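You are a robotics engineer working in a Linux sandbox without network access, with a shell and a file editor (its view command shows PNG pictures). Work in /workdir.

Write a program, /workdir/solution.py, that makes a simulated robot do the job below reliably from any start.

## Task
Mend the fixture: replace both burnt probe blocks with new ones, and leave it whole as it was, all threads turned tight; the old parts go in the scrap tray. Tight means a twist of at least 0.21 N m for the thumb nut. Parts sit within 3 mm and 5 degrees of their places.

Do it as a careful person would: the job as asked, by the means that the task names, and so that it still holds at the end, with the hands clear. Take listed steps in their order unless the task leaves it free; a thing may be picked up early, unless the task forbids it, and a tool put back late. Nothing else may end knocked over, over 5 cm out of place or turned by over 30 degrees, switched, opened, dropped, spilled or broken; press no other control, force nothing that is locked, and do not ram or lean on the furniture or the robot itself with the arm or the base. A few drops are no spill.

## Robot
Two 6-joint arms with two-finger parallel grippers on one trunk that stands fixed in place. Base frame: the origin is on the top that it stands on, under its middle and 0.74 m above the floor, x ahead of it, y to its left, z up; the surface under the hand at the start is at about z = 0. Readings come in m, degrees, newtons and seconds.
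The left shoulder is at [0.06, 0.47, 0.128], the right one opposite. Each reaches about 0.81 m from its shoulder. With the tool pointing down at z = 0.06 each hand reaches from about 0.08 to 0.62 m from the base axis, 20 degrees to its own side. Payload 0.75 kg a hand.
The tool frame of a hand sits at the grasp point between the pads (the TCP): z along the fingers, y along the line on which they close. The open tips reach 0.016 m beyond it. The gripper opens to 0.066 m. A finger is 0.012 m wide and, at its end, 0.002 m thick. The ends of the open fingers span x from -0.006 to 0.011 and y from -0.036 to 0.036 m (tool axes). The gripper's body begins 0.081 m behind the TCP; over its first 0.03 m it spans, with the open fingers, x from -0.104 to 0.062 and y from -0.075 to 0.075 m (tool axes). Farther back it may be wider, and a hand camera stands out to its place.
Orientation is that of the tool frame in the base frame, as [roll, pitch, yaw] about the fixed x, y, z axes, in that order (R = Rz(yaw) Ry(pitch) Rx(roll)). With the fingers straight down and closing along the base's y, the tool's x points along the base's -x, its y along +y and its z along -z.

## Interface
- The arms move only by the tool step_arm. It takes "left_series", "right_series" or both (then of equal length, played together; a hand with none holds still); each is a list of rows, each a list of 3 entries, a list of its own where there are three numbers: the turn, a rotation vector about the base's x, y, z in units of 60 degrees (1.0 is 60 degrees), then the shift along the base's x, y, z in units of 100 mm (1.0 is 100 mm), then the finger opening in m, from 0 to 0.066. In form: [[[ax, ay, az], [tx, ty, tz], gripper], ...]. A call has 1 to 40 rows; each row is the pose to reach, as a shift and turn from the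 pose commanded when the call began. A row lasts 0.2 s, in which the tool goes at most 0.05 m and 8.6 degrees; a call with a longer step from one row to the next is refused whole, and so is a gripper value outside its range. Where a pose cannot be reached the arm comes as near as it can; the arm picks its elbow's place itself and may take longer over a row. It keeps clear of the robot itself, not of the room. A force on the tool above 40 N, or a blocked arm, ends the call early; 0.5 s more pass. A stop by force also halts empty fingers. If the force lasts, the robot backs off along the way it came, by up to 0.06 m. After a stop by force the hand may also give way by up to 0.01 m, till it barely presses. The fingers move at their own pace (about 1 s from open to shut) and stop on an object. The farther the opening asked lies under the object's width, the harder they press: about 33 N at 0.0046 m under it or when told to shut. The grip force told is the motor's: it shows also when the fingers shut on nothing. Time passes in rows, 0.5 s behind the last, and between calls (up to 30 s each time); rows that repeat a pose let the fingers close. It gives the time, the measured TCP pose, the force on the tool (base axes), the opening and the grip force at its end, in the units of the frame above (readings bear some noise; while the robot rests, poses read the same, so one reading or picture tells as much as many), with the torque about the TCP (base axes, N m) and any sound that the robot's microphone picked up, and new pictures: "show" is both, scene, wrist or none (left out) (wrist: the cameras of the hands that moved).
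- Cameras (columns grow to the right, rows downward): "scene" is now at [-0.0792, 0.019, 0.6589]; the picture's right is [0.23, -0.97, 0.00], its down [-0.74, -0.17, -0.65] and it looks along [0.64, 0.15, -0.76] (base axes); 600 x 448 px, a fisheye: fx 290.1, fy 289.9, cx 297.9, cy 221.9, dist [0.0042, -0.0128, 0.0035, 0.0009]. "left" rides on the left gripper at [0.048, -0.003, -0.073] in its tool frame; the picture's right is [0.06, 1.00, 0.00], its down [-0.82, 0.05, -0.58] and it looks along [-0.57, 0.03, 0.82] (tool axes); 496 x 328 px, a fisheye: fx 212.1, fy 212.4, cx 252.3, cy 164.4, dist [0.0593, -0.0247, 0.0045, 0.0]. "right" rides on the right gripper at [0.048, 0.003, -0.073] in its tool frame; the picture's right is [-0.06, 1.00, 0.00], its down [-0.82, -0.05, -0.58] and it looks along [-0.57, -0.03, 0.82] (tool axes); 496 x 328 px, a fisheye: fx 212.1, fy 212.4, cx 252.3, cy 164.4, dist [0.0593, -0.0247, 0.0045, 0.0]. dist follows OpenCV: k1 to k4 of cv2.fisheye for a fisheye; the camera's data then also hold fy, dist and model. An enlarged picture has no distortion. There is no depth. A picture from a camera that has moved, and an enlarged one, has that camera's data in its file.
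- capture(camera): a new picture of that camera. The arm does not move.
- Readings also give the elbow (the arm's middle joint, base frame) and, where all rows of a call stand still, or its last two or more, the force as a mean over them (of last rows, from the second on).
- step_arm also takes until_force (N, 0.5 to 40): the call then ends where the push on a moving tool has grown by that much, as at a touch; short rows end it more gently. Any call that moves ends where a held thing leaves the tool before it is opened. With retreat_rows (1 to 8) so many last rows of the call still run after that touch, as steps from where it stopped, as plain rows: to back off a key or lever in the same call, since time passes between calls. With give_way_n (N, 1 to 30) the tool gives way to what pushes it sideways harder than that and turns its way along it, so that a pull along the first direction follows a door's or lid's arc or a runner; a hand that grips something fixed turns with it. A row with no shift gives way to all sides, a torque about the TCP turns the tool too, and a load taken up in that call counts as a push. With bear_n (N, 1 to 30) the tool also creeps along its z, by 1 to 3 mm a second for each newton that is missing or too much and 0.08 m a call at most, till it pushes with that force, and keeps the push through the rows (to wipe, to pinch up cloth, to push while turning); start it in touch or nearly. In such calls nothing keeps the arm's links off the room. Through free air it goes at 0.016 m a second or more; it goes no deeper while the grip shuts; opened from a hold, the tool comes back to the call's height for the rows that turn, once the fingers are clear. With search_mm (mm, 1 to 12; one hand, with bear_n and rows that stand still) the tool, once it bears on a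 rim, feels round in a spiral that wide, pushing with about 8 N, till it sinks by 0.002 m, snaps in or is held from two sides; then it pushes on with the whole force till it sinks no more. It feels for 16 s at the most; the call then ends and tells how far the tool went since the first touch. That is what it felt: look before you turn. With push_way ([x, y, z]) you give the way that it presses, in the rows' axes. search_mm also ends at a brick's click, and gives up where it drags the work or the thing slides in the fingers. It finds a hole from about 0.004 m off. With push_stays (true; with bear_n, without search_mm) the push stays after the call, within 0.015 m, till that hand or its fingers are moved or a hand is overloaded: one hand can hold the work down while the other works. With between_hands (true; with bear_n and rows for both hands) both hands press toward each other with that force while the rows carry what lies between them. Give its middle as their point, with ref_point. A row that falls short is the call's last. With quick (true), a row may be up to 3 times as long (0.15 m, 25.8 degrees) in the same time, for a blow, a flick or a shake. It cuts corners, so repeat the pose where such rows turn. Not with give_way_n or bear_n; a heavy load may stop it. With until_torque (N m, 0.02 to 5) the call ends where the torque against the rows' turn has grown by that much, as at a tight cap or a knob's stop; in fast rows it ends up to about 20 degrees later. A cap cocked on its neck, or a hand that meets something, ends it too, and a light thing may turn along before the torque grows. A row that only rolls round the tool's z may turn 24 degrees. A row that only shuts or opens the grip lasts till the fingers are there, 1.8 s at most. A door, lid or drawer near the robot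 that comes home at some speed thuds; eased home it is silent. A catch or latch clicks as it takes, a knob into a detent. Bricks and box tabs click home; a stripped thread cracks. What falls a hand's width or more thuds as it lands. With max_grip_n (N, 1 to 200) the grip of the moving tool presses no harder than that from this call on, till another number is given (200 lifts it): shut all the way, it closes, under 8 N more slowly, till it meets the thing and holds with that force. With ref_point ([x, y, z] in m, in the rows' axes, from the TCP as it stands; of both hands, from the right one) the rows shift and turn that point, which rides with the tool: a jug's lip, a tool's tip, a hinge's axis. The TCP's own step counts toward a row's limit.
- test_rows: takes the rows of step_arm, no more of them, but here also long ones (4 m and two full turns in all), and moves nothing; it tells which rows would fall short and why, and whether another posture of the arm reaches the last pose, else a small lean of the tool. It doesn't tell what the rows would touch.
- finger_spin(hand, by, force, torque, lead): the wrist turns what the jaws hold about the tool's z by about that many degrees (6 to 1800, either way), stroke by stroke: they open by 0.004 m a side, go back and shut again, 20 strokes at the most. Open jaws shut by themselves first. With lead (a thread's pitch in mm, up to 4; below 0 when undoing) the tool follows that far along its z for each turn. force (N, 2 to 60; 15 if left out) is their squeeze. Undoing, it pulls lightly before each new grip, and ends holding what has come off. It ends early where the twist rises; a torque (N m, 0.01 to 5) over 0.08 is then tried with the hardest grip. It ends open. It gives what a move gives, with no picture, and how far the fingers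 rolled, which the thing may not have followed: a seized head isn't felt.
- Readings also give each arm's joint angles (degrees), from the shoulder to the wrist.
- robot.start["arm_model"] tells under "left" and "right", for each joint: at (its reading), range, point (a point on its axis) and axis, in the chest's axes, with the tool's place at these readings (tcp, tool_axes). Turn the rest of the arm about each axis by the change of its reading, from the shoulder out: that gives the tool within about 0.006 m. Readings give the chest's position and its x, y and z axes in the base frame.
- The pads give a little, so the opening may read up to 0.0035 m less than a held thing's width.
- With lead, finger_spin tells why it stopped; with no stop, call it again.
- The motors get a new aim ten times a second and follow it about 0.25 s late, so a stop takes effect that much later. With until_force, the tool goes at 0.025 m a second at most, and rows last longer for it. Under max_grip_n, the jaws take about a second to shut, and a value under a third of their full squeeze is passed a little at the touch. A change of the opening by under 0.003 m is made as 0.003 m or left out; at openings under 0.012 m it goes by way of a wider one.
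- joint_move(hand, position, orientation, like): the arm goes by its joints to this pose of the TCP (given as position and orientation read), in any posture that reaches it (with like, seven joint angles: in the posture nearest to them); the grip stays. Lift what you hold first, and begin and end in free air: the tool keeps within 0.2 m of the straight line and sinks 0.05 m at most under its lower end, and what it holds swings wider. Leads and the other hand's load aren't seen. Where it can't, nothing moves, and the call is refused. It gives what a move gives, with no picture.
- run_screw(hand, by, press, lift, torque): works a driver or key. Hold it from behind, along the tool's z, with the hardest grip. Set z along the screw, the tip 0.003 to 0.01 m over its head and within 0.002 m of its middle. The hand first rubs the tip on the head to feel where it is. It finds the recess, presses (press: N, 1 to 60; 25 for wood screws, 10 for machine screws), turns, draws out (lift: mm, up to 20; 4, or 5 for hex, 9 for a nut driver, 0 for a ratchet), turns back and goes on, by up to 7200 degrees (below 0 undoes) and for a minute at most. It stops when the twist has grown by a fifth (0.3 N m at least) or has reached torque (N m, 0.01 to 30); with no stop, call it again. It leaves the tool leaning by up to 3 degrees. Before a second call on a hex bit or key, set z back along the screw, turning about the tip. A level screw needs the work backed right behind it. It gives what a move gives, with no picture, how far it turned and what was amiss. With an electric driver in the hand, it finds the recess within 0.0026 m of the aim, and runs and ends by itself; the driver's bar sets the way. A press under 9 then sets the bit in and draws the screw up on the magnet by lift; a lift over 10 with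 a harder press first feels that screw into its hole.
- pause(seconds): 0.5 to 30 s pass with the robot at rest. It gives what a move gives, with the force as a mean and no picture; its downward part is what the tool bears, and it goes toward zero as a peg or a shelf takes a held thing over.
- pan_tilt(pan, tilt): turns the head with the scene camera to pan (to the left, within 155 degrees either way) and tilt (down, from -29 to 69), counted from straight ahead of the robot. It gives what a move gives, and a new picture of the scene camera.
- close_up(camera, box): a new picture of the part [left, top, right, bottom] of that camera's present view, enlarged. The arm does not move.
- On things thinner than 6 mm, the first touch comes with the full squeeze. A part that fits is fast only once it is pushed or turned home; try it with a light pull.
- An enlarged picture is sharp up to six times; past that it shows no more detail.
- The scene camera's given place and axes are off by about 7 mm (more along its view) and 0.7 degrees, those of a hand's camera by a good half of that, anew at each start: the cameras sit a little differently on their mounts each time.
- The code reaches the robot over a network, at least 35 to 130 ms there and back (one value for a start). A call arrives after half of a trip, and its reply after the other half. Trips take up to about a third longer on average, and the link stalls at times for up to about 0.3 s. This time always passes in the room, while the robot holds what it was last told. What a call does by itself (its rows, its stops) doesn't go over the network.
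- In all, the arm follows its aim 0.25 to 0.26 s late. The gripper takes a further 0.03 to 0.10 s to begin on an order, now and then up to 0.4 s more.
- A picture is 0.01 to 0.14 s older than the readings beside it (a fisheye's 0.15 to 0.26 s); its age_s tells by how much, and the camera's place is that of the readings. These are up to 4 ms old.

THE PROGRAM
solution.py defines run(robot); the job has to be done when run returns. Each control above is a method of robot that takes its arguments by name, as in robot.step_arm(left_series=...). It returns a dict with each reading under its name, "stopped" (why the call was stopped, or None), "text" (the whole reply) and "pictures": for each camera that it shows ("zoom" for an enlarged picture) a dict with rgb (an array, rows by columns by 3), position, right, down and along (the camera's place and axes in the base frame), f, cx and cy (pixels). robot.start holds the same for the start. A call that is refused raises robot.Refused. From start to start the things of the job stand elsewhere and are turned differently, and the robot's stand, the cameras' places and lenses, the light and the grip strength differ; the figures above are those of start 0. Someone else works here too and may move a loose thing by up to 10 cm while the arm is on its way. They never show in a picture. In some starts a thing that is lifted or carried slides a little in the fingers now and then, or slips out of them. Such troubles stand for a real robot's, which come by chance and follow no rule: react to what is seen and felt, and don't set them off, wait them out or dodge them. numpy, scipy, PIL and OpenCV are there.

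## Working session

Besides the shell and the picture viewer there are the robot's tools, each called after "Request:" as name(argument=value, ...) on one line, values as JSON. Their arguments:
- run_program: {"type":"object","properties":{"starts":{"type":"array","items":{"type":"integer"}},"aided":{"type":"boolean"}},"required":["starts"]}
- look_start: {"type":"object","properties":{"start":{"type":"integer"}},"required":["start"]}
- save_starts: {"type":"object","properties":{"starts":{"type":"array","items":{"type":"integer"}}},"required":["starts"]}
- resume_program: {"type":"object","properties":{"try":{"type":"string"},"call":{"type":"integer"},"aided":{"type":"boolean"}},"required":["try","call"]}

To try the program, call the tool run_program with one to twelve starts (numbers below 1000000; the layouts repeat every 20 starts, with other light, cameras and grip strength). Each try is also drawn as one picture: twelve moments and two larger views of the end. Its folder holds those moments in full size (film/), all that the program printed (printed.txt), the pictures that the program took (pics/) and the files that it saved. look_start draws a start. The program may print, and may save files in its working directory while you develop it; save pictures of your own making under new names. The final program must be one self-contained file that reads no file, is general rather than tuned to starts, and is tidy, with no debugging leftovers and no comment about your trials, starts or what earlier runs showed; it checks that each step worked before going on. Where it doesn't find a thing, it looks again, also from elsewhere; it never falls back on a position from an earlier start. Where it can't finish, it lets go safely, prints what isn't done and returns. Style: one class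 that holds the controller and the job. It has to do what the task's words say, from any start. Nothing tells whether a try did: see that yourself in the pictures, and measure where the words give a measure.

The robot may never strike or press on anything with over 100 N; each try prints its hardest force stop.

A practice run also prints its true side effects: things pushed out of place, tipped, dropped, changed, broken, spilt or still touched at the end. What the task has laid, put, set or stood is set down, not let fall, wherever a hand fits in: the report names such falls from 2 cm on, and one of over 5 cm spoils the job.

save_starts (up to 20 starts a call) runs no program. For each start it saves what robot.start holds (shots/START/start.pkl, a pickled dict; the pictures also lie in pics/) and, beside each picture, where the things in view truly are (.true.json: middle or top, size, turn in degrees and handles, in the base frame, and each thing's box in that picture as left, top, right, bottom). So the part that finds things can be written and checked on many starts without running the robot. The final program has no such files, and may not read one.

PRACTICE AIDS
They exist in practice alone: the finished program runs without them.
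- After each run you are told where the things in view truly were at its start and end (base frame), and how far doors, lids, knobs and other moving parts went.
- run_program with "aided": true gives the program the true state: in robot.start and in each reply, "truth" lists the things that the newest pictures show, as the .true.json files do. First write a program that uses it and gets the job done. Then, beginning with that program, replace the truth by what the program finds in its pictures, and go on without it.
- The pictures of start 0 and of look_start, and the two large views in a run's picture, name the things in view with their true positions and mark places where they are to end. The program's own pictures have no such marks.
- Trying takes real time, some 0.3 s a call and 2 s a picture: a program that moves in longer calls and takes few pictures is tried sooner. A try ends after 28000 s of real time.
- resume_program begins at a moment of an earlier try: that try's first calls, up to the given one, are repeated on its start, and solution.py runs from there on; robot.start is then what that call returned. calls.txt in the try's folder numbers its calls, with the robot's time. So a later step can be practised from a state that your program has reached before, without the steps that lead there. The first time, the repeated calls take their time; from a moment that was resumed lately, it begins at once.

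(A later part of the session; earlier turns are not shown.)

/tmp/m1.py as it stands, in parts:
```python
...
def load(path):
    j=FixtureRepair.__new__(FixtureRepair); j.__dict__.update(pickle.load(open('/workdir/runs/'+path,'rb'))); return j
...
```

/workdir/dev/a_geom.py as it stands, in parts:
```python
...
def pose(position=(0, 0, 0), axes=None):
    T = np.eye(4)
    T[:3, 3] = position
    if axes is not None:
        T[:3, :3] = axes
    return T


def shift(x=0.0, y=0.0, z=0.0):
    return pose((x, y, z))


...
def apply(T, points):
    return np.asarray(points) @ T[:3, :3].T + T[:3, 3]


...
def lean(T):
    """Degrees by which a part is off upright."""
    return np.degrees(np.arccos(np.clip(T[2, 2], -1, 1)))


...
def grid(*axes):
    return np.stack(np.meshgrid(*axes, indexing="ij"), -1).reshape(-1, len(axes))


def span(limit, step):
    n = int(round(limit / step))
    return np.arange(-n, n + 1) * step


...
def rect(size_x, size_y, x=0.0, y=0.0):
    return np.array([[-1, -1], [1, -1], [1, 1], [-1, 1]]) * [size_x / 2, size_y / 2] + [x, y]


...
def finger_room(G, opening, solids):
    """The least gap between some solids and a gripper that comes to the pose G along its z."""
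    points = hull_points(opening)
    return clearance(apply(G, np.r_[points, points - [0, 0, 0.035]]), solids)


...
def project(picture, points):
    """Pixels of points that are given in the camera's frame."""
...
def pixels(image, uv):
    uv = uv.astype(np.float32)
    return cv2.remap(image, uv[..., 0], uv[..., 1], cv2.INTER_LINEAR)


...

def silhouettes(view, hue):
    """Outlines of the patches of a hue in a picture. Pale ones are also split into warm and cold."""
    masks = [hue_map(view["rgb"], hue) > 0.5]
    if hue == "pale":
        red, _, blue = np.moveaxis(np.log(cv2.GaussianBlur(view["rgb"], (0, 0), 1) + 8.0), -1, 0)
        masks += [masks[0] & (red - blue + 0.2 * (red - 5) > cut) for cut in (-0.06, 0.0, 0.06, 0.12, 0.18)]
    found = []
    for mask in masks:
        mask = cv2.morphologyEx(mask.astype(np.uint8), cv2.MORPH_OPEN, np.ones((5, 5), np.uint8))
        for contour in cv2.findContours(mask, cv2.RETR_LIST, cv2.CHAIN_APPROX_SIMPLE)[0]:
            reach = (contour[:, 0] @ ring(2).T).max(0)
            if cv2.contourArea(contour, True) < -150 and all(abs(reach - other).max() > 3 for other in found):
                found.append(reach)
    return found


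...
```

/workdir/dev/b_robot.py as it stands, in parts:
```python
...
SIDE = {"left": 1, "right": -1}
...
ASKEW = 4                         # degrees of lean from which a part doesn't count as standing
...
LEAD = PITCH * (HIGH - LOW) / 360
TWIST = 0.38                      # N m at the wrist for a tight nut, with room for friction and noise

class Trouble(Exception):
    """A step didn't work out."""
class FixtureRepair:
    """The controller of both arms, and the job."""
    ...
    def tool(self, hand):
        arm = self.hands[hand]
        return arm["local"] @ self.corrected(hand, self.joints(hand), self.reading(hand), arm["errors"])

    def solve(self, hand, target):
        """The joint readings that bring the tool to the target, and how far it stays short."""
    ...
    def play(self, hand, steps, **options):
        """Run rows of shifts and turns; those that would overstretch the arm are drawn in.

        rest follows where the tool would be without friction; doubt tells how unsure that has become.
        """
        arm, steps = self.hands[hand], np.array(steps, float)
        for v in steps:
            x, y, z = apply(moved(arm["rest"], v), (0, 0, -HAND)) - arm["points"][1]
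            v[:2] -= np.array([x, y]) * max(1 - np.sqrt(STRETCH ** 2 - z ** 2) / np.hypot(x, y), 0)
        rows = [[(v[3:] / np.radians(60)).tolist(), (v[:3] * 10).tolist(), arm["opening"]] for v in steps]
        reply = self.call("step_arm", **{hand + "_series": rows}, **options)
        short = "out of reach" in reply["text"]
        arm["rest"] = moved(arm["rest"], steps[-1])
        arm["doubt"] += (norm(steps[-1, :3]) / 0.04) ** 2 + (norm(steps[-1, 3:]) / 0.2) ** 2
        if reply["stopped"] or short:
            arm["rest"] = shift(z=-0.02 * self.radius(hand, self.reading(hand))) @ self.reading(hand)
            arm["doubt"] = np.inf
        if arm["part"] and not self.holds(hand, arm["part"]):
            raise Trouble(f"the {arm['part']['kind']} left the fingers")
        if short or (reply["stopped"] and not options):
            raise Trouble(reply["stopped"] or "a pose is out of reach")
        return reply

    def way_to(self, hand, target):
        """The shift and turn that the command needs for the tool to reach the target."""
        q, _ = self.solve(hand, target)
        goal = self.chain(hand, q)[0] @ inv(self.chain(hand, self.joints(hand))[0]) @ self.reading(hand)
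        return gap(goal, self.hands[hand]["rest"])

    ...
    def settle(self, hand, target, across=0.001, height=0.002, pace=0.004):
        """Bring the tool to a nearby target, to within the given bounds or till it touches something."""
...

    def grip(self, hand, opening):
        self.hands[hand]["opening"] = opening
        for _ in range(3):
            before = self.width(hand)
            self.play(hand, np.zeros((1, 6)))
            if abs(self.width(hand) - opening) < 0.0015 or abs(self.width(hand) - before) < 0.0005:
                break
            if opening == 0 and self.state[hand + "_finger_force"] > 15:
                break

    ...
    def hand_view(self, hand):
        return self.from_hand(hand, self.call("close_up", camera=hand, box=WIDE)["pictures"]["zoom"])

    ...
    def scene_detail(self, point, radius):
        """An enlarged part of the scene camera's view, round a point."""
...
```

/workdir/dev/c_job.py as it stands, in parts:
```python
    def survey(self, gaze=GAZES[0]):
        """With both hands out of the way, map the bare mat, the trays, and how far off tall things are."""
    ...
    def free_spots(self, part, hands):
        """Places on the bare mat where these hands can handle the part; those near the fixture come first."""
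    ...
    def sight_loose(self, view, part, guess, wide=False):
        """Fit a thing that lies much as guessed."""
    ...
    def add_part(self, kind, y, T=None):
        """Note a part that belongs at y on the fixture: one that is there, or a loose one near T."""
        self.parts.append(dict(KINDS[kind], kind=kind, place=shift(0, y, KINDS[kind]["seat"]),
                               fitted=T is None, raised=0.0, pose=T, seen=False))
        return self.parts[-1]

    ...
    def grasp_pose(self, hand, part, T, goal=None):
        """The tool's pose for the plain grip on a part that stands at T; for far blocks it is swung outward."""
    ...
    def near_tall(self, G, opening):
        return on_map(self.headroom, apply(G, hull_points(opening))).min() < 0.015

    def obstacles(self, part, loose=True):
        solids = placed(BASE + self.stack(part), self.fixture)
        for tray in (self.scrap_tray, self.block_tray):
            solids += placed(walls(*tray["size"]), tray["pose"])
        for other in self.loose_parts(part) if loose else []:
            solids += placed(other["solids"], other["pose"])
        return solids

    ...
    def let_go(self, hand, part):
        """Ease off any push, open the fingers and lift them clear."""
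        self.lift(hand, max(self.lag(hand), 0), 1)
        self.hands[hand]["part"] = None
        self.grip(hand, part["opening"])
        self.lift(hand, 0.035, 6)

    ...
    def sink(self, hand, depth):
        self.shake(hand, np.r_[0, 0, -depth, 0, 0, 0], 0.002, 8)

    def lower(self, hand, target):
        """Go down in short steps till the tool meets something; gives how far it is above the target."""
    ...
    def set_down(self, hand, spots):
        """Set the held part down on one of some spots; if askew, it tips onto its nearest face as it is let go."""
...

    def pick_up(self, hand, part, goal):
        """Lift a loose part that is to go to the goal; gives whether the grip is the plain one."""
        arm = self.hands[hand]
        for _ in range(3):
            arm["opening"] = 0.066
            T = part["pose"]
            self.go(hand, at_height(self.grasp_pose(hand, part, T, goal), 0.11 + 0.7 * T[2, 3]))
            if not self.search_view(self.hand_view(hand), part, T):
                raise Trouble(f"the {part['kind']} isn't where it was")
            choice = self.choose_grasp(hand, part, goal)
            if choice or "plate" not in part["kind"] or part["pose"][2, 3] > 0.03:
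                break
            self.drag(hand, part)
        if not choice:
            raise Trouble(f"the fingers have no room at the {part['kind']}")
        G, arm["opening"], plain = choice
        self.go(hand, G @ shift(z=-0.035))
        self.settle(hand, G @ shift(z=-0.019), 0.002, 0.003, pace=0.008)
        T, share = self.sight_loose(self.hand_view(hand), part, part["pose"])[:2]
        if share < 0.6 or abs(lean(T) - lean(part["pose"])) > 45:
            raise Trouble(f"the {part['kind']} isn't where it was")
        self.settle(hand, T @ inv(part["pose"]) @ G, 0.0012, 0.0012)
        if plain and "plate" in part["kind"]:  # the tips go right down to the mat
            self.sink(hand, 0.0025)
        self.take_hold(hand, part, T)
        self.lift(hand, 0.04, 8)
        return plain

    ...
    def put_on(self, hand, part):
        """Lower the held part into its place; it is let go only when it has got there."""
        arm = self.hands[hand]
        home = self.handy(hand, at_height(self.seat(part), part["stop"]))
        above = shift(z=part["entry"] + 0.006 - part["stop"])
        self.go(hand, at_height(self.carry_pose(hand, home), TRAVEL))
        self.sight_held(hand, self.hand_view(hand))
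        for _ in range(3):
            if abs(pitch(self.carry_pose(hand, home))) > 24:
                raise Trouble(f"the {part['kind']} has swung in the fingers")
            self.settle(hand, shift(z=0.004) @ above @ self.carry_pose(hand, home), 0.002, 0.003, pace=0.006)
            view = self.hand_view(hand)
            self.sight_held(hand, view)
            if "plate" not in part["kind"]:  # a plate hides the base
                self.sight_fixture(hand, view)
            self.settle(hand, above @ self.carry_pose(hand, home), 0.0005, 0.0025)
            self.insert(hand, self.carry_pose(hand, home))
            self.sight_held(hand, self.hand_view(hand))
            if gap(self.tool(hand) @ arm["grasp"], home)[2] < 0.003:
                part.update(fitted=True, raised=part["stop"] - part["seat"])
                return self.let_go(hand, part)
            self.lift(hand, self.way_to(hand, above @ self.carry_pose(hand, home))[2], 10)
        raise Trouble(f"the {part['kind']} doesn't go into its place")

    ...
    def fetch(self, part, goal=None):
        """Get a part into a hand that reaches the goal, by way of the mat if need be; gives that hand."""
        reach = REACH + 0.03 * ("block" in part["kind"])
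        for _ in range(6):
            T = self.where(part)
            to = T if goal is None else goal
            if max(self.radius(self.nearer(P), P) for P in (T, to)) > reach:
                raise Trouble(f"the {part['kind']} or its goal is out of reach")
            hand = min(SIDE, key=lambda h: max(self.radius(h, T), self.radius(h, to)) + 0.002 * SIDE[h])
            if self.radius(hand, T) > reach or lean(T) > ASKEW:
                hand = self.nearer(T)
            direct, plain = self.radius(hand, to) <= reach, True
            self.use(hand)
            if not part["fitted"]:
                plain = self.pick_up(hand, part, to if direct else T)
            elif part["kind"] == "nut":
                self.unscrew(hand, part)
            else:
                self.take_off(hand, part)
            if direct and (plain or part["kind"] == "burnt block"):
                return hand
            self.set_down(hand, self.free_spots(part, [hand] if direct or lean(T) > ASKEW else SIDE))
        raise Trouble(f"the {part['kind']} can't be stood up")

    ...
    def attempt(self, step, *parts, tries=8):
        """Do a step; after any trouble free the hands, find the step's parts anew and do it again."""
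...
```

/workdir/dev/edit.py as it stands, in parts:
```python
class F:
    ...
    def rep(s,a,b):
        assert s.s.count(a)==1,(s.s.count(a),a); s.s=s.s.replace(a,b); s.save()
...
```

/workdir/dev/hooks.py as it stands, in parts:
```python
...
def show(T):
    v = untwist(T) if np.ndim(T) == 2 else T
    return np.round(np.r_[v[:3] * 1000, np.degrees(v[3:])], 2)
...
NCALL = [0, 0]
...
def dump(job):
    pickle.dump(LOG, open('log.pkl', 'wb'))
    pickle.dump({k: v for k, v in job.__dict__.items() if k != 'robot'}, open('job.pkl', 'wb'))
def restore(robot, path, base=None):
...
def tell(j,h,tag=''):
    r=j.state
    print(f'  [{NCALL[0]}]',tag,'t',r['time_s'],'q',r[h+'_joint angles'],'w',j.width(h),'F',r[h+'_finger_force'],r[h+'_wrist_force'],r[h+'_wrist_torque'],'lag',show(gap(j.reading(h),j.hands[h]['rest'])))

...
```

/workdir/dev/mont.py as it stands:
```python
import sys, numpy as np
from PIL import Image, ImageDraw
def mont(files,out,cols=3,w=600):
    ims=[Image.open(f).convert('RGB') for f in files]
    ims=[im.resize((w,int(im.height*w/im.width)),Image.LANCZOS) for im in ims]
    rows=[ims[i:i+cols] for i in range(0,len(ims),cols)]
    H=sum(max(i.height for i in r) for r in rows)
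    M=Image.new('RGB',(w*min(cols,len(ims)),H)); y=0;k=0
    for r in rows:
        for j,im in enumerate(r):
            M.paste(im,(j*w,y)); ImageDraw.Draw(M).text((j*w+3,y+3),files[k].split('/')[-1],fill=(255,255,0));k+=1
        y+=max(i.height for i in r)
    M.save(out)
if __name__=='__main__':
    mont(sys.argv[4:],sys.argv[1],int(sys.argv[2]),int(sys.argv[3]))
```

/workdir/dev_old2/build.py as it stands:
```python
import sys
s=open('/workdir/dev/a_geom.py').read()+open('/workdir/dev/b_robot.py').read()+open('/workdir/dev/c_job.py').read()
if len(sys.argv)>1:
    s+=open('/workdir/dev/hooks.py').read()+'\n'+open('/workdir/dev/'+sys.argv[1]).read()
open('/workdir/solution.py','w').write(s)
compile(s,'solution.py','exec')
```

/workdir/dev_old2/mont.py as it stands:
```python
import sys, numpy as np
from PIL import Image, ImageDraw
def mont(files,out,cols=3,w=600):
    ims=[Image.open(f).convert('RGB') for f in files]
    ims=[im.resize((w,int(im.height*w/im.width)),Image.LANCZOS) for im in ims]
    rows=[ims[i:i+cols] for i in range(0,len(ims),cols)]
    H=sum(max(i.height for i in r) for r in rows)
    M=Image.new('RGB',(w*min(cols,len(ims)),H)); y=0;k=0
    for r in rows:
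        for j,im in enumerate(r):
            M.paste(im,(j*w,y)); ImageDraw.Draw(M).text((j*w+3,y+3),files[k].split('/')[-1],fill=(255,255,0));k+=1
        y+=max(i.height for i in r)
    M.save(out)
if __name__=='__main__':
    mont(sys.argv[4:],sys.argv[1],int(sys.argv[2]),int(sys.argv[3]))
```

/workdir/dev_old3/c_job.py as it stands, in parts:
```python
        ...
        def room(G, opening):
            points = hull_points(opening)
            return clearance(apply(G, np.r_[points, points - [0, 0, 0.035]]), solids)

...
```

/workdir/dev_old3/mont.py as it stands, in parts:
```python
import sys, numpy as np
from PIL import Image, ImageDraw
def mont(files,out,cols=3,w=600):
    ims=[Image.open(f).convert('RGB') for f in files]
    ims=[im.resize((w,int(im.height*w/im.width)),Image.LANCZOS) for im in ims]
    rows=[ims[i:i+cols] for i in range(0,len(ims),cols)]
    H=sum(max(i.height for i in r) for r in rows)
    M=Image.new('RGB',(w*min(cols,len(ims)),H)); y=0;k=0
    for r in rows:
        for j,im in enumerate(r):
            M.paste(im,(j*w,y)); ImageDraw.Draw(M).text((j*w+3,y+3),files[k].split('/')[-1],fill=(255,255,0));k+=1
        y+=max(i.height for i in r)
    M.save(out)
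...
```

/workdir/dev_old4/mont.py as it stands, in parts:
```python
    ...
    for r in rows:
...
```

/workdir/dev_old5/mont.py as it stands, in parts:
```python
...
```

```bash
cd /workdir; cat dev/drops.py dev/x18.py dev/x19.py dev/full.py dev/build.py; sed -n 1,123p dev/hooks.py; ls /tmp/*.py | head -80; ls -t /tmp/*.py | head -5
```

```text
def drops(robot, ck, hand, places, pre=None):
    import contextlib, traceback
    j=restore(robot,ck); part=j.hands[hand]['part']; out=[]
    f=open('log.txt','w')
    try:
      with contextlib.redirect_stdout(f):
        if pre: hand=pre(j,hand,part); out.append('pre ok')
        for k,(x,y,z,turn,sw) in enumerate(places):
            G=j.carry_pose(hand,j.handy(hand,j.fixture@shift(x,y,z)@spin(turn)))@swing(sw)
            j.go(hand,G)
            j.hands[hand]['part']=None; j.grip(hand,.066)
            part.update(pose=shift(*j.tool(hand)[:2,3]),seen=False,fitted=False)
            checkpoint(j,f'DROP {k}'); n0=NCALL[0]; t0=j.state['time_s']; got=[]
            def step(p):
                if not got: got.append(0); raise Trouble('dropped')
                out.append(f"   found {show(j.where(p))[:3]} lean {lean(j.where(p)):.0f} head {heading(j.where(p)):.0f}")
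                j.survey(); return j.fetch(p, j.fixture)
            hand=j.attempt(step,part,tries=6)
            out.append(f'drop {k} [{n0}] recovered after {NCALL[0]-n0} calls {j.state["time_s"]-t0:.0f}s')
    except Exception: out.append(traceback.format_exc()[-500:])
    finally: f.close(); dump(j); print('\n'.join(out))
def pre(j,hand,part):
    j.set_down(hand,j.free_spots(part,[hand]))
    print('seen',j.search_view(j.hand_view(hand),part,part['pose']))
    return j.fetch(part,j.fixture)
def run(robot):
    drops(robot,'041_start90/ck/191.pkl','left',[(.003,.002,.1,0,0),(0,.02,.11,5,0),(.03,.03,.11,15,0),(0,.1,.11,0,0),(.05,.17,.11,0,0),(.08,.27,.11,0,0),(.06,0,.11,0,0),(.01,-.03,.11,-8,0)],pre)
def run(robot):
    drops(robot,'041_start91/ck/133.pkl','right',[(.006,-.004,.115,0,0),(.012,-.01,.115,0,0),(-.008,.005,.1,2,0),(.02,-.03,.115,0,0),(-.02,-.02,.115,5,0),(.035,-.02,.115,0,0),(.005,-.04,.115,0,0),(-.005,-.08,.115,0,0),(.003,.003,.115,0,0),(-.04,-.05,.115,0,0),(.06,-.04,.115,0,0),(.01,0,.09,0,0)])
def run(robot):
    import contextlib
    j=FixtureRepair(robot)
    class Tee:
        def __init__(s): s.f=open('log.txt','w'); s.keep=[]
        def write(s,t): s.f.write(t); s.f.flush(); s.keep.append(t)
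        def flush(s): pass
    tee=Tee()
    try:
        with contextlib.redirect_stdout(tee): j.run()
    finally:
        dump(j)
        print('\n'.join(l[:110] for l in ''.join(tee.keep).split('\n') if l.startswith(('Trouble','Giving','The fixture')))[-700:])
import sys
s=''.join(open('/workdir/dev/'+f).read() for f in ('a_geom.py','b_robot.py','c_job.py'))
if len(sys.argv)>1:
    s+=''.join('\n'+open('/workdir/dev/'+f).read() for f in ('hooks.py','drops.py',sys.argv[1]))
open('/workdir/solution.py','w').write(s)
compile(s,'solution.py','exec')


# ---- dev hooks
import pickle, time, os
np.set_printoptions(precision=2, suppress=True, linewidth=170)
LOG = []
def show(T):
    v = untwist(T) if np.ndim(T) == 2 else T
    return np.round(np.r_[v[:3] * 1000, np.degrees(v[3:])], 2)
_fit = fit
NCALL = [0, 0]
def fit(sights, prior, sigma, start=None, reach=12, step=0.003):
    F = _fit(sights, prior, sigma, start, reach, step)
    T, share = F[:2]
    import sys
    who = sys._getframe(1).f_code.co_name
    if who == '<genexpr>': return F
    NCALL[1] += 1
    print(f'   [{NCALL[0]}] fit#{NCALL[1]} {who} share {share:.2f} d', show(inv(prior) @ T), *([show(T)[:3].round(), f'lean {lean(T):.0f} merit {F.merit:.2f}'] if who == 'sight_loose' else []))
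    os.makedirs('fits', exist_ok=True)
    for k, (view, solids) in enumerate(sights):
        im = cv2.resize(view['rgb'], None, fx=1.5, fy=1.5, interpolation=cv2.INTER_CUBIC)
        P, uv, n, hues, o, _ = visible_edges(view, solids, T, step)
        if len(P):
            d, sc = seek_edges(view, uv, n, o, hues, 2.5)
            for p, dd, s in zip(uv, d, sc):
                col = (0, 255, 0) if abs(dd) < .6 and s > .08 else (255, 255, 0) if abs(dd) < 1.3 and s > .08 else (255, 0, 0)
                cv2.circle(im, tuple(int(v) for v in np.round(((p + .5) * 1.5 - .5) * 16)), 16, col, -1, cv2.LINE_AA, 4)
        cv2.imwrite(f'fits/{NCALL[1]:03d}_{k}.jpg', im[..., ::-1])
    pickle.dump((sights, prior, sigma, start, reach, step), open(f'fits/{NCALL[1]:03d}.pkl', 'wb'))
    return F
_call = FixtureRepair.call
def call(self, control, **k):
    r = _call(self, control, **k)
    NCALL[0] += 1
    self.ncall = NCALL[0]
    LOG.append((control, k, {a: b for a, b in r.items() if a != 'pictures'}))
    if r.get('stopped'): print(f'   [{NCALL[0]}] STOPPED', control, r['stopped'][:90])
    std = ('left_', 'right_', 'chest', 'head pan', 'time_s', 'left joints', 'right joints')
    extra = [l for l in r['text'].split('\n') if not l.startswith(std) and 'times; it has' not in l and not l.startswith(('stops so far', 'stopped in row'))]
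    if extra and control not in ('capture', 'test_rows'): print(f'   [{NCALL[0]}] {control}:', ' | '.join(extra)[:400])
    return r
FixtureRepair.call = call
_shake = FixtureRepair.shake
def _wrap_settle(f):
    def g(self, hand, target, *a, **k):
        n0 = NCALL[0]
        f(self, hand, target, *a, **k); ok = True
        print(f'   [{NCALL[0]}] t={self.state["time_s"]} settle {hand} n={NCALL[0]-n0} ok={ok} miss', show(gap(self.tool(hand), target)))
        return ok
    return g
FixtureRepair.settle = _wrap_settle(FixtureRepair.settle)
def dump(job):
    pickle.dump(LOG, open('log.pkl', 'wb'))
    pickle.dump({k: v for k, v in job.__dict__.items() if k != 'robot'}, open('job.pkl', 'wb'))
def restore(robot, path, base=None):
    job = FixtureRepair.__new__(FixtureRepair)
    job.__dict__.update(pickle.load(open('/workdir/runs/' + path, 'rb')))
    job.robot = robot
    NCALL[0] = getattr(job, 'ncall', 0) if base is None else base
    for p in job.parts:
        hue = p['solids'][0]['hue']; p.update(KINDS[p['kind']])
        if not hue: p['solids'] = unseen(p['solids'])
    if not hasattr(job, 'random'):
        job.random = np.random.default_rng(0); job.to_do = ['x'] * 5
        job.block_tray = dict(BLOCK_TRAY, pose=job.block_tray, seen=True)
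        for a in job.hands.values(): a['doubt'] = np.inf
    if not hasattr(job, 'headroom'):
        tall = np.pad(job.tall, ((50, 0), (0, 0)), constant_values=1); job.mat = np.pad(job.mat, ((50, 0), (0, 0)))
        job.headroom = cv2.distanceTransform(1 - tall, cv2.DIST_L2, 5) * CELL
    for a in job.hands.values(): a['limits'][2], a['limits'][4, 0] = (0.35, 2.65), 0.3
    job.snags = getattr(job, 'snags', [])
    job.scrap_tray['solids'] = SCRAP_TRAY['solids']
    job.state = dict(robot.start) if 'left_position' in robot.start else job.state
    return job

def tell(j,h,tag=''):
    r=j.state
    print(f'  [{NCALL[0]}]',tag,'t',r['time_s'],'q',r[h+'_joint angles'],'w',j.width(h),'F',r[h+'_finger_force'],r[h+'_wrist_force'],r[h+'_wrist_torque'],'lag',show(gap(j.reading(h),j.hands[h]['rest'])))

def checkpoint(j, tag=''):
    os.makedirs('ck', exist_ok=True)
    pickle.dump({k: v for k, v in j.__dict__.items() if k != 'robot'}, open(f'ck/{NCALL[0]}.pkl', 'wb'))
    print(f'== [{NCALL[0]}] t={j.state["time_s"]} {tag}')
def _ck(name):
    f = getattr(FixtureRepair, name, None)
    if f is None: return
    def g(self, *a, **k):
        r = f(self, *a, **k)
        checkpoint(self, f'{name} {[x["kind"] if isinstance(x, dict) else x for x in a if isinstance(x, (str, dict))]} -> {r if isinstance(r, (bool, str)) else ""}')
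        return r
    setattr(FixtureRepair, name, g)
for _n in ('unscrew', 'set_down', 'take_off', 'get_ready', 'pick_up', 'put_on', 'straddle', 'set_aside', 'scrap', 'put_back', 'screw_down', 'look_for', 'free_hands', 'find_burnt', 'drag'): _ck(_n)
def _after(name, say):
    f = getattr(FixtureRepair, name)
    def g(self, *a, **k):
        r = f(self, *a, **k)
        print(f'   [{NCALL[0]}] {name}', say(self, r, *a))
        return r
    setattr(FixtureRepair, name, g)
def _inhand(j, h):
    a = j.hands[h]
    g = inv(a['grasp']) @ (TIPS if a['part']['kind'] != 'nut' else shift(z=TIP))
    return f"tips in part {show(g)[:3]} pitch {pitch(g):.1f} heading {heading(g):.1f}"
_after('sight_held', lambda j, r, h, v: _inhand(j, h))
_after('sight_seated', lambda j, r, v, p: f"{p['kind']} {r} raised {p['raised'] * 1000:.1f}")
_after('choose_landing', lambda j, r, h, s: f'{show(r)[:2]} lean {lean(r):.0f} tool pitch {pitch(j.landing_pose(h, r)):.0f} heading {heading(j.landing_pose(h, r)):.0f}')
_after('choose_grasp', lambda j, r, h, p, g: r and f'{show(r[0])[:3]} pitch {pitch(r[0]):.0f} heading {heading(r[0]):.0f} roll {np.degrees(np.arcsin(r[0][2, 1])):.0f} need {pitch(inv(p["pose"]) @ r[0]):.0f} {r[1:]}')
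_after('search_view', lambda j, r, v, p, n: f"{p['kind']} {r} {show(p['pose'])[:3]} lean {lean(p['pose']):.0f} heading {heading(p['pose']):.0f}")
_after('lower', lambda j, r, h, t: f'{r * 1000:.1f} lag {j.lag(h) * 1000:.1f}')
_after('feel', lambda j, r, h, *a: f'z {j.tool(h)[2, 3] * 1000:.1f} lag {j.lag(h) * 1000:.1f}')
_after('insert', lambda j, r, h, t: f'{show(gap(j.tool(h), t))} lag {j.lag(h) * 1000:.1f}')
_after('find_fixture', lambda j, r: f'{show(j.fixture)} head {show(j.head)}')
_after('find_trays', lambda j, r: f"{show(j.block_tray['pose'])} {show(j.scrap_tray['pose'])}")
_after('calibrate_arm', lambda j, r, h: f"{h} {np.degrees(j.hands[h]['errors'][:6])} {j.hands[h]['errors'][6:] * 1000}")
_after('roll_back', lambda j, r, h, n, a: f"raised {n['raised'] * 1000:.1f} off {show(gap(j.tool(h), j.grasp_pose(h, n, j.where(n))))[:3]} lean {lean(j.tool(h)):.1f}")

_search = FixtureRepair.search_view
def search_view(self, view, part, near):
    os.makedirs('views', exist_ok=True)
    pickle.dump((view, dict(part), near, {k: v for k, v in self.__dict__.items() if k not in ('robot', 'state', 'lens', 'mat', 'tall', 'headroom')}), open(f'views/{NCALL[0]}_{part["kind"][:5]}.pkl', 'wb'))
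    return _search(self, view, part, near)
FixtureRepair.search_view = search_view
/tmp/cmp.py
/tmp/ends.py
/tmp/lg.py
/tmp/m1.py
/tmp/m2.py
/tmp/m3.py
/tmp/n1.py
/tmp/n2.py
/tmp/n3.py
/tmp/n4.py
/tmp/n5.py
/tmp/n6.py
/tmp/nuts.py
/tmp/o1.py
/tmp/o2.py
/tmp/pull.py
/tmp/rib0.py
/tmp/slips.py
/tmp/t1.py
/tmp/t10.py
/tmp/t2.py
/tmp/t3.py
/tmp/t4.py
/tmp/t5.py
/tmp/t6.py
/tmp/t7.py
/tmp/t8.py
/tmp/t9.py
/tmp/tq.py
/tmp/v1.py
/tmp/vm.py
/tmp/rib0.py
/tmp/slips.py
/tmp/vm.py
/tmp/t10.py
/tmp/pull.py
```

```bash
cd /workdir; cat /tmp/rib0.py; ls -t /tmp/*.png | head -5
```

```text
import sys,pickle,glob,re,numpy as np
exec(open('/workdir/dev/a_geom.py').read())
out=[]
for d in sorted(sum([glob.glob(f'/workdir/runs/{r}_start*') for r in ('031','036','040','041','043')],[])):
    lines=open(d+'/log.txt').read().split('\n')
    for i,l in enumerate(lines):
        if re.match(r"==.*pick_up .*nest",l):
            f=[x for x in lines[:i] if 'sight_loose share' in x][-1]
            n=int(re.search(r'fit#(\d+)',f).group(1))
            sights,prior,sigma,start,reach,step=pickle.load(open(f'{d}/fits/{n:03d}.pkl','rb'))
            view=sights[0][0]
            T=fit([(view,KINDS['nest plate']['solids'])],prior,sigma,start,reach,step).pose
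            out.append((d[-11:]+l[3:9],view,level(T) if lean(T)<4 else T))
pickle.dump(out,open('/tmp/ribs.pkl','wb')); print(len(out))
g=grid(span(.07,.00025),span(.03,.00025),[.008]); g=g[:,[1,0,2]].reshape(561,241,3)
ims=[]
for name,v,T in out[:3]+out[-5:]:
    im=pixels(v['rgb'],project(v,apply(inv(v['camera'])@T,g)))[...,::-1].copy(); cv2.putText(im,name,(2,12),0,.4,(0,255,255)); ims.append(im)
cv2.imwrite('/tmp/m.png',np.hstack(ims))
/tmp/m.png
/tmp/nuts.png
/tmp/ends.png
/tmp/a.png
/tmp/m1.png
```

View /tmp/m.png

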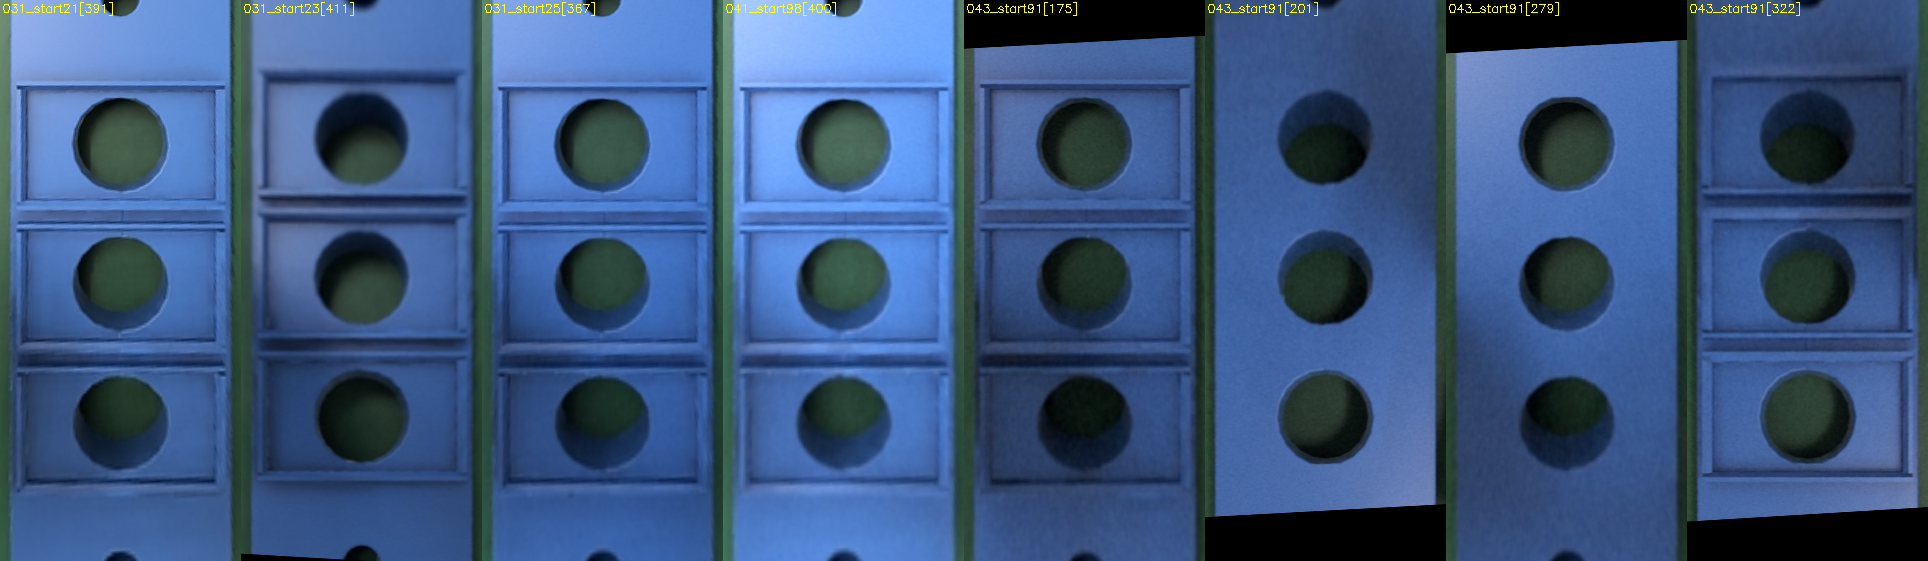

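```bash
cd /workdir; cat > /tmp/rib1.py <<'E'
import sys,pickle,glob,re,numpy as np
exec(open('/workdir/dev/a_geom.py').read())
D=pickle.load(open('/tmp/ribs.pkl','rb'))
def score(view,T,step=.0004,k=4):
    out=[]
    for x,y in product((-0.016,0.016),(-0.017,0.017)):
        pts=apply(T,grid(x+span(0.003,0.0005),y+span(0.008,step),[0.009])).reshape(13,-1,3)
        light=np.log(pixels(view['rgb'],project(view,apply(inv(view['camera']),pts))).mean(2).mean(0)+20)
        out.append(abs(light[:-2*k]+light[2*k:]-2*light[k:-k]).max())
    return np.array(out)
res=[(np.median(score(v,T)),n,score(v,T).round(2)) for n,v,T in D]
for r in sorted(res,key=lambda r:r[0])[:12]: print(r)
print(max(r[0] for r in res))
E
python3 /tmp/rib1.py
```

```text
(np.float64(0.02325501366266547), '043_start91[201] ', array([0.02, 0.03, 0.03, 0.02]))
(np.float64(0.025178140565225604), '043_start91[279] ', array([0.02, 0.04, 0.02, 0.03]))
(np.float64(0.5113545053239639), '036_start60[408] ', array([0.43, 0.59, 0.41, 0.69]))
(np.float64(0.5129316772255512), '040_start78[388] ', array([0.42, 0.64, 0.37, 0.61]))
(np.float64(0.5303000753319322), '031_start28[379] ', array([0.41, 0.73, 0.45, 0.61]))
(np.float64(0.5539495302734965), '041_start92[368] ', array([0.47, 0.68, 0.45, 0.63]))
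(np.float64(0.5853280260907345), '040_start72[445] ', array([0.44, 0.77, 0.42, 0.73]))
(np.float64(0.5854218453332756), '041_start87[361] ', array([0.5 , 0.82, 0.51, 0.66]))
(np.float64(0.5896403976819586), '040_start72[469] ', array([0.42, 0.87, 0.44, 0.74]))
(np.float64(0.6187751536267729), '040_start75[422] ', array([0.62, 0.69, 0.54, 0.62]))
(np.float64(0.6203370900868279), '031_start39[401] ', array([0.47, 0.74, 0.5 , 0.75]))
(np.float64(0.6219635260895124), '040_start83[383] ', array([0.6 , 0.65, 0.55, 0.83]))
1.6700348699776577
```

```bash
cd /workdir; cp -r dev dev_old7; cd dev; cat edit.py; python3 - <<'E'
from edit import F
f=F('a_geom.py')
f.rep('''def silhouettes(view, hue):''','''def ribs_show(view, T):
    """Whether a nest plate at T shows ribs between its windows, as only its upper face does."""
    strips = np.array([grid(x + span(0.003, 0.0005), y + span(0.008, 0.0004), [0.009]) for x, y in rect(0.032, 0.034)])
    light = pixels(view["rgb"], project(view, apply(inv(view["camera"]) @ T, strips)))
    light = np.log(light.reshape(4, 13, -1, 3).mean((1, 3)) + 20)
    return np.median(abs(light[:, :-8] + light[:, 8:] - 2 * light[:, 4:-4]).max(1)) > 0.14


def silhouettes(view, hue):''')
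f=F('b_robot.py')
f.rep('''        if short or (reply["stopped"] and not options):''','''        if short or (reply["stopped"] and "until_torque" not in options):''')
f.rep('''    def grip(self, hand, opening):''','''    def grip(self, hand, opening, **options):''')
f.rep('''            self.play(hand, np.zeros((1, 6)))''','''            self.play(hand, np.zeros((1, 6)), **options)''')
f=F('c_job.py')
f.rep('''fitted=T is None, raised=0.0, pose=T, seen=False))''','''fitted=T is None, raised=0.0, pose=T, seen=False, inverted=False))''')
f.rep('''    def pick_up(self, hand, part, goal):''','''    def page_turn(self, hand, plate, T):
        """Tool poses that lift one end of a plate at T, draw it back and lead it over the top; None without room."""
        G, solids = self.grasp_pose(hand, plate, T), self.obstacles(plate)
        angle = np.radians(np.arange(0, 181, 5))
        radius = 0.156 - 0.006 * np.sin(angle) ** 2  # a little short, to press the other end on the mat
        along = np.interp(angle, [0, 1], [0.088, -0.088]) - radius * np.cos(angle)
        for side in (1, -1):
            arc = [pose(T[:3, :3] @ (0, side * y, z)) @ G for y, z in zip(along, radius * np.sin(angle))]
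            if all(not self.near_tall(P, 0.066) and finger_room(P, 0.066, solids) > 0.004
                   and self.solve(hand, P)[1] < 0.001 for P in arc[::3]):
                return arc
        return None

    def turn_over(self, hand, plate):
        """Lay the held plate down and turn it over like a page; it pivots in a light grip."""
        self.set_down(hand, [T for T in self.free_spots(plate, [hand])[:20] if self.page_turn(hand, plate, T)])
        arc = self.page_turn(hand, plate, plate["pose"])
        if not arc:
            raise Trouble(f"there is no room to turn the {plate['kind']} over")
        self.settle(hand, shift(z=0.02) @ arc[0], 0.002, 0.003, pace=0.008)
        self.settle(hand, arc[0], 0.0015, 0.0012)
        self.sink(hand, 0.0025)
        try:
            self.grip(hand, 0.0, max_grip_n=LIGHT)
            self.play(hand, [self.way_to(hand, G) for G in arc[1:-1]])
            self.lower(hand, arc[-1])
        finally:
            self.grip(hand, 0.066, max_grip_n=200)
        self.let_go(hand, plate)

    def pick_up(self, hand, part, goal):''')
f.rep('''        T, share = self.sight_loose(self.hand_view(hand), part, part["pose"])[:2]
        if share < 0.6 or abs(lean(T) - lean(part["pose"])) > 45:
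            raise Trouble(f"the {part['kind']} isn't where it was")
''','''        view = self.hand_view(hand)
        T, share = self.sight_loose(view, part, part["pose"])[:2]
        if share < 0.6 or abs(lean(T) - lean(part["pose"])) > 45:
            raise Trouble(f"the {part['kind']} isn't where it was")
        part["inverted"] = plain and part["kind"] == "nest plate" and not ribs_show(view, T)
''')
f.rep('''            if direct and (plain or part["kind"] == "burnt block"):
                return hand
            self.set_down(hand, self.free_spots(part, [hand] if direct or lean(T) > ASKEW else SIDE))
''','''            if part["inverted"]:
                self.turn_over(hand, part)
            elif direct and (plain or part["kind"] == "burnt block"):
                return hand
            else:
                self.set_down(hand, self.free_spots(part, [hand] if direct or lean(T) > ASKEW else SIDE))
''')
f=F('b_robot.py')
f.rep('''TWIST = 0.38 ''','''LIGHT = 3                         # N, a grip in which a plate can pivot
TWIST = 0.38 ''')
f=F('hooks.py')
f.rep("    job.snags = getattr","    for p in job.parts: p.setdefault('inverted', False)\n    job.snags = getattr")
f.rep("'find_burnt', 'drag')","'find_burnt', 'drag', 'turn_over')")
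E
grep -n "== \[" ../runs/043_start91/log.txt | sed -n 1,40p; cat ../runs/043_start91/calls.txt | sed -n '130,136p;330,336p' | cut -c1-150
```

```text
class F:
    def __init__(s,p): s.p='/workdir/dev/'+p; s.s=open(s.p).read()
    def rep(s,a,b):
        assert s.s.count(a)==1,(s.s.count(a),a); s.s=s.s.replace(a,b); s.save()
    def between(s,a,b,new):
        assert s.s.count(a)==1,(s.s.count(a),a); i=s.s.index(a); j=s.s.index(b,i+1); s.s=s.s[:i]+new+s.s[j:]; s.save()
    def save(s): open(s.p,'w').write(s.s)
1:== [136] t=333.0 DROP 0
3:== [140] t=336.6 free_hands [] -> 
11:== [143] t=339.8 look_for ['nest plate'] -> 
17:== [162] t=385.6 drag ['right', 'nest plate'] -> 
24:== [175] t=416.5 pick_up ['right', 'nest plate'] -> True
25:== [178] t=422.1 DROP 1
27:== [182] t=425.3 free_hands [] -> 
35:== [185] t=428.7 look_for ['nest plate'] -> 
42:== [201] t=467.0 pick_up ['right', 'nest plate'] -> True
43:== [205] t=473.4 DROP 2
45:== [210] t=479.6 free_hands [] -> 
61:== [220] t=499.1 look_for ['nest plate'] -> 
69:== [241] t=547.9 free_hands [] -> 
76:== [244] t=550.9 look_for ['nest plate'] -> 
82:== [260] t=575.4 free_hands [] -> 
89:== [263] t=579.2 look_for ['nest plate'] -> 
96:== [279] t=616.5 pick_up ['right', 'nest plate'] -> True
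97:== [282] t=622.0 DROP 3
99:== [286] t=625.1 free_hands [] -> 
107:== [288] t=626.7 look_for ['nest plate'] -> 
113:== [308] t=675.8 drag ['right', 'nest plate'] -> 
120:== [322] t=707.8 pick_up ['right', 'nest plate'] -> True
130 317.8 s close_up
131 322.7 s step_arm
132 324.2 s step_arm
133 328.0 s step_arm
134 329.8 s step_arm
135 330.8 s step_arm
136 333.0 s step_arm
```

```bash
cd /workdir; cat > dev/x20.py <<'E'
def flips(robot, ck, rounds):
    import contextlib, traceback
    j=restore(robot,ck); part=[p for p in j.parts if p['kind']=='nest plate'][0]; out=[]
    _play=FixtureRepair.play
    def play(self,hand,steps,**o):
        if len(steps)==35:
            steps=np.array(steps); done=np.zeros(6)
            for a in range(0,35,7):
                r=_play(self,hand,steps[a:a+7]-done,**o); done=steps[a+6]; tell(self,hand,'arc')
                self.scene_detail(self.tool(hand)[:3,3]*[1,1,.5],.2)
            return r
        return _play(self,hand,steps,**o)
    if SPLIT: FixtureRepair.play=play
    f=open('log.txt','w')
    try:
      with contextlib.redirect_stdout(f):
        for k in range(rounds):
            n0=NCALL[0]
            def step(p): j.survey(); return j.fetch(p,j.fixture)
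            hand=j.attempt(step,part,tries=3)
            out.append(f'round {k} [{n0}] {NCALL[0]-n0} calls, {hand} at {show(part["pose"])[:2]}')
            if k<rounds-1: j.turn_over(hand,part)
    except Exception: out.append(traceback.format_exc()[-500:])
    finally: f.close(); dump(j); print('\n'.join(out))
SPLIT=True
def run(robot): flips(robot,'043_start91/ck/185.pkl',1)
E
python3 dev/build.py x20.py
```

```text
(no output)
```

Request:
resume_program(try="043_start91", call=185)

```text
start 91: the program ran to its end; ended at 559 s after 62 calls; force stops 0; side effects: pf nest is still touched; picture: runs/044_start91/film.png
truly, at the start (base frame, m): probe block middle [0.156, -0.232, 0.023], turned -61.0 degrees; probe block middle [0.225, 0.0, 0.049], turned -90.0 degrees; probe block middle [0.185, -0.284, 0.023], turned -61.0 degrees; guide plate middle [0.225, 0.0, 0.053], turned -90.0 degrees; nest plate middle [0.225, 0.0, 0.063], turned -90.0 degrees; thumb nut middle [0.225, 0.07, 0.075], turned -90.0 degrees; thumb nut middle [0.225, -0.07, 0.075], turned -90.0 degrees; burnt probe block middle [0.225, 0.034, 0.049], turned -90.0 degrees; burnt probe block middle [0.225, -0.034, 0.049], turned -90.0 degrees; scrap tray inside top [0.305, 0.27, 0.004], turned -90.0 degrees; leaflet middle [0.498, -0.006, 0.133], turned -91.0 degrees; block tray middle [0.171, -0.258, 0.008], turned -61.0 degrees; scrap tray middle [0.305, 0.27, 0.013], turned -90.0 degrees
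truly, at the end (base frame, m): probe block middle [0.156, -0.232, 0.023], turned -61.0 degrees; probe block middle [0.225, 0.0, 0.049], turned -90.0 degrees; probe block middle [0.185, -0.284, 0.023], turned -61.0 degrees; guide plate middle [0.225, 0.0, 0.053], turned -90.0 degrees; nest plate middle [0.296, -0.326, 0.038], turned 92.0 degrees; thumb nut middle [0.189, 0.191, 0.008], turned -130.0 degrees; thumb nut middle [0.259, -0.186, 0.008], turned -136.0 degrees; burnt probe block middle [0.225, 0.034, 0.049], turned -90.0 degrees; burnt probe block middle [0.225, -0.034, 0.049], turned -90.0 degrees; scrap tray inside top [0.305, 0.27, 0.004], turned -90.0 degrees; block tray middle [0.171, -0.258, 0.008], turned -61.0 degrees; scrap tray middle [0.305, 0.27, 0.013], turned -90.0 degrees; leaflet middle [0.498, -0.006, 0.133], turned -91.0 degrees
round 0 [185] 62 calls, right at [ 309.06 -322.75]
```

```bash
cd /workdir; cut -c1-260 runs/044_start91/log.txt; ls runs/044_start91/pics
```

```text
   [191] fit#1 sight_loose share 0.98 d [ 0.5   0.82  0.66 -0.19 -0.18  0.07] [342. -36.   3.] lean 0 merit 0.87
   [191] search_view nest plate True [342.25 -35.89   2.84] lean 0 heading 170
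   [191] choose_grasp [342.87 -32.24  20.34] pitch 0 heading 80 roll 0 need 0 (0.066, True)
   [194] t=446.3 settle right n=1 ok=True miss [ 0.2  -0.59 -1.95 -0.08 -0.26  0.16]
   [195] fit#2 sight_loose share 0.95 d [ 0.33  1.88  0.5  -0.25 -0.44 -0.12] [343. -37.   3.] lean 1 merit 0.82
   [198] t=459.0 settle right n=3 ok=True miss [-1.15 -0.71 -0.95 -0.2   0.17  0.07]
== [201] t=465.7 pick_up ['right', 'nest plate'] -> True
   [201] choose_landing [ 308. -308.] lean 0 tool pitch 0 heading 90
   [206] fit#3 sight_held share 0.89 d [-0.13 -0.02 -0.14 -0.26 -0.31  0.23]
   [206] sight_held tips in part [ 0.02  0.2  -0.88] pitch 0.3 heading -89.8
   [208] t=482.4 settle right n=2 ok=True miss [0.42 0.32 0.85 0.09 0.09 0.22]
   [211] lower 2.0 lag 4.4
== [214] t=494.8 set_down ['right'] -> 
   [216] t=504.4 settle right n=2 ok=True miss [-0.11  0.09 -1.68 -0.04  0.22 -0.07]
   [217] t=509.2 settle right n=1 ok=True miss [ 0.   -0.42  0.16 -0.04  0.22 -0.17]
  [221] arc t 520.5 q [52.5, 10.3, 0.0, 101.3, -0.6, 69.3, -37.2] w 0.054 F 3.3 [-3.7, -4.7, -2.4] [0.06, -0.1, 0.02] lag [ 0.39 -2.24 -0.84 -0.08  0.04  0.22]
  [223] arc t 522.5 q [52.5, 7.7, 0.0, 94.6, -0.4, 78.6, -37.3] w 0.054 F 3.3 [5.3, 6.6, 2.9] [0.02, -0.01, 0.0] lag [ 1.12  4.93 -3.21 -0.08  0.14  0.22]
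  [225] arc t 524.6 q [42.3, -5.2, 0.0, 108.4, -0.4, 77.1, -47.3] w 0.054 F 3.5 [3.7, 3.7, 6.0] [-0.05, 0.19, 0.01] lag [ 2.24  3.6   2.56  0.21 -0.28  0.02]
  [227] arc t 526.7 q [29.2, -11.2, 0.0, 123.7, -1.0, 67.6, -59.6] w 0.0544 F 4.8 [5.0, -1.3, 5.7] [-0.09, 0.18, 0.0] lag [ 4.26 -2.14  4.22 -0.24 -0.58 -0.48]
  [229] arc t 528.8 q [22.5, -4.5, 0.0, 135.9, -0.1, 48.6, -67.4] w 0.0544 F 4.3 [0.9, -0.7, 2.5] [-0.06, 0.14, 0.04] lag [ 1.32  2.97  3.61  0.47 -0.34  0.22]
   [230] lower 17.4 lag 3.6
== [234] t=533.3 turn_over ['right', 'nest plate'] -> 
   [238] fit#4 sight_loose share 1.00 d [ 0.48 -0.27 -0.24 -0.36 -0.21  0.56] [ 308. -322.   -0.] lean 0 merit 0.87
   [238] search_view nest plate True [ 308.49 -321.93   -0.14] lean 0 heading -179
   [238] choose_grasp [ 308.42 -318.23   17.36] pitch 0 heading 91 roll 0 need 0 (0.066, True)
   [242] t=547.0 settle right n=1 ok=True miss [ 0.47  1.64  1.55  0.31 -0.01  0.17]
   [243] fit#5 sight_loose share 0.95 d [ 0.47  1.81  0.56 -0.53 -0.35 -0.06] [ 309. -323.    0.] lean 1 merit 0.82
   [244] t=552.1 settle right n=1 ok=True miss [ 0.   -0.46  0.12  0.01  0.09 -0.18]
== [247] t=558.6 pick_up ['right', 'nest plate'] -> True
226_zoom.json
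226_zoom.png
229_scene.json
229_scene.png
233_zoom.json
233_zoom.png
237_zoom.json
237_zoom.png
249_zoom.json
249_zoom.png
267_zoom.json
267_zoom.png
269_zoom.json
269_zoom.png
271_zoom.json
271_zoom.png
273_zoom.json
273_zoom.png
275_zoom.json
275_zoom.png
284_zoom.json
284_zoom.png
289_zoom.json
289_zoom.png
```

```bash
cd /workdir; P=runs/044_start91/pics; python3 dev/mont.py /tmp/m.png 4 400 $P/237_zoom.png $P/267_zoom.png $P/269_zoom.png $P/271_zoom.png $P/273_zoom.png $P/275_zoom.png $P/284_zoom.png $P/289_zoom.png
```

```text
(no output)
```

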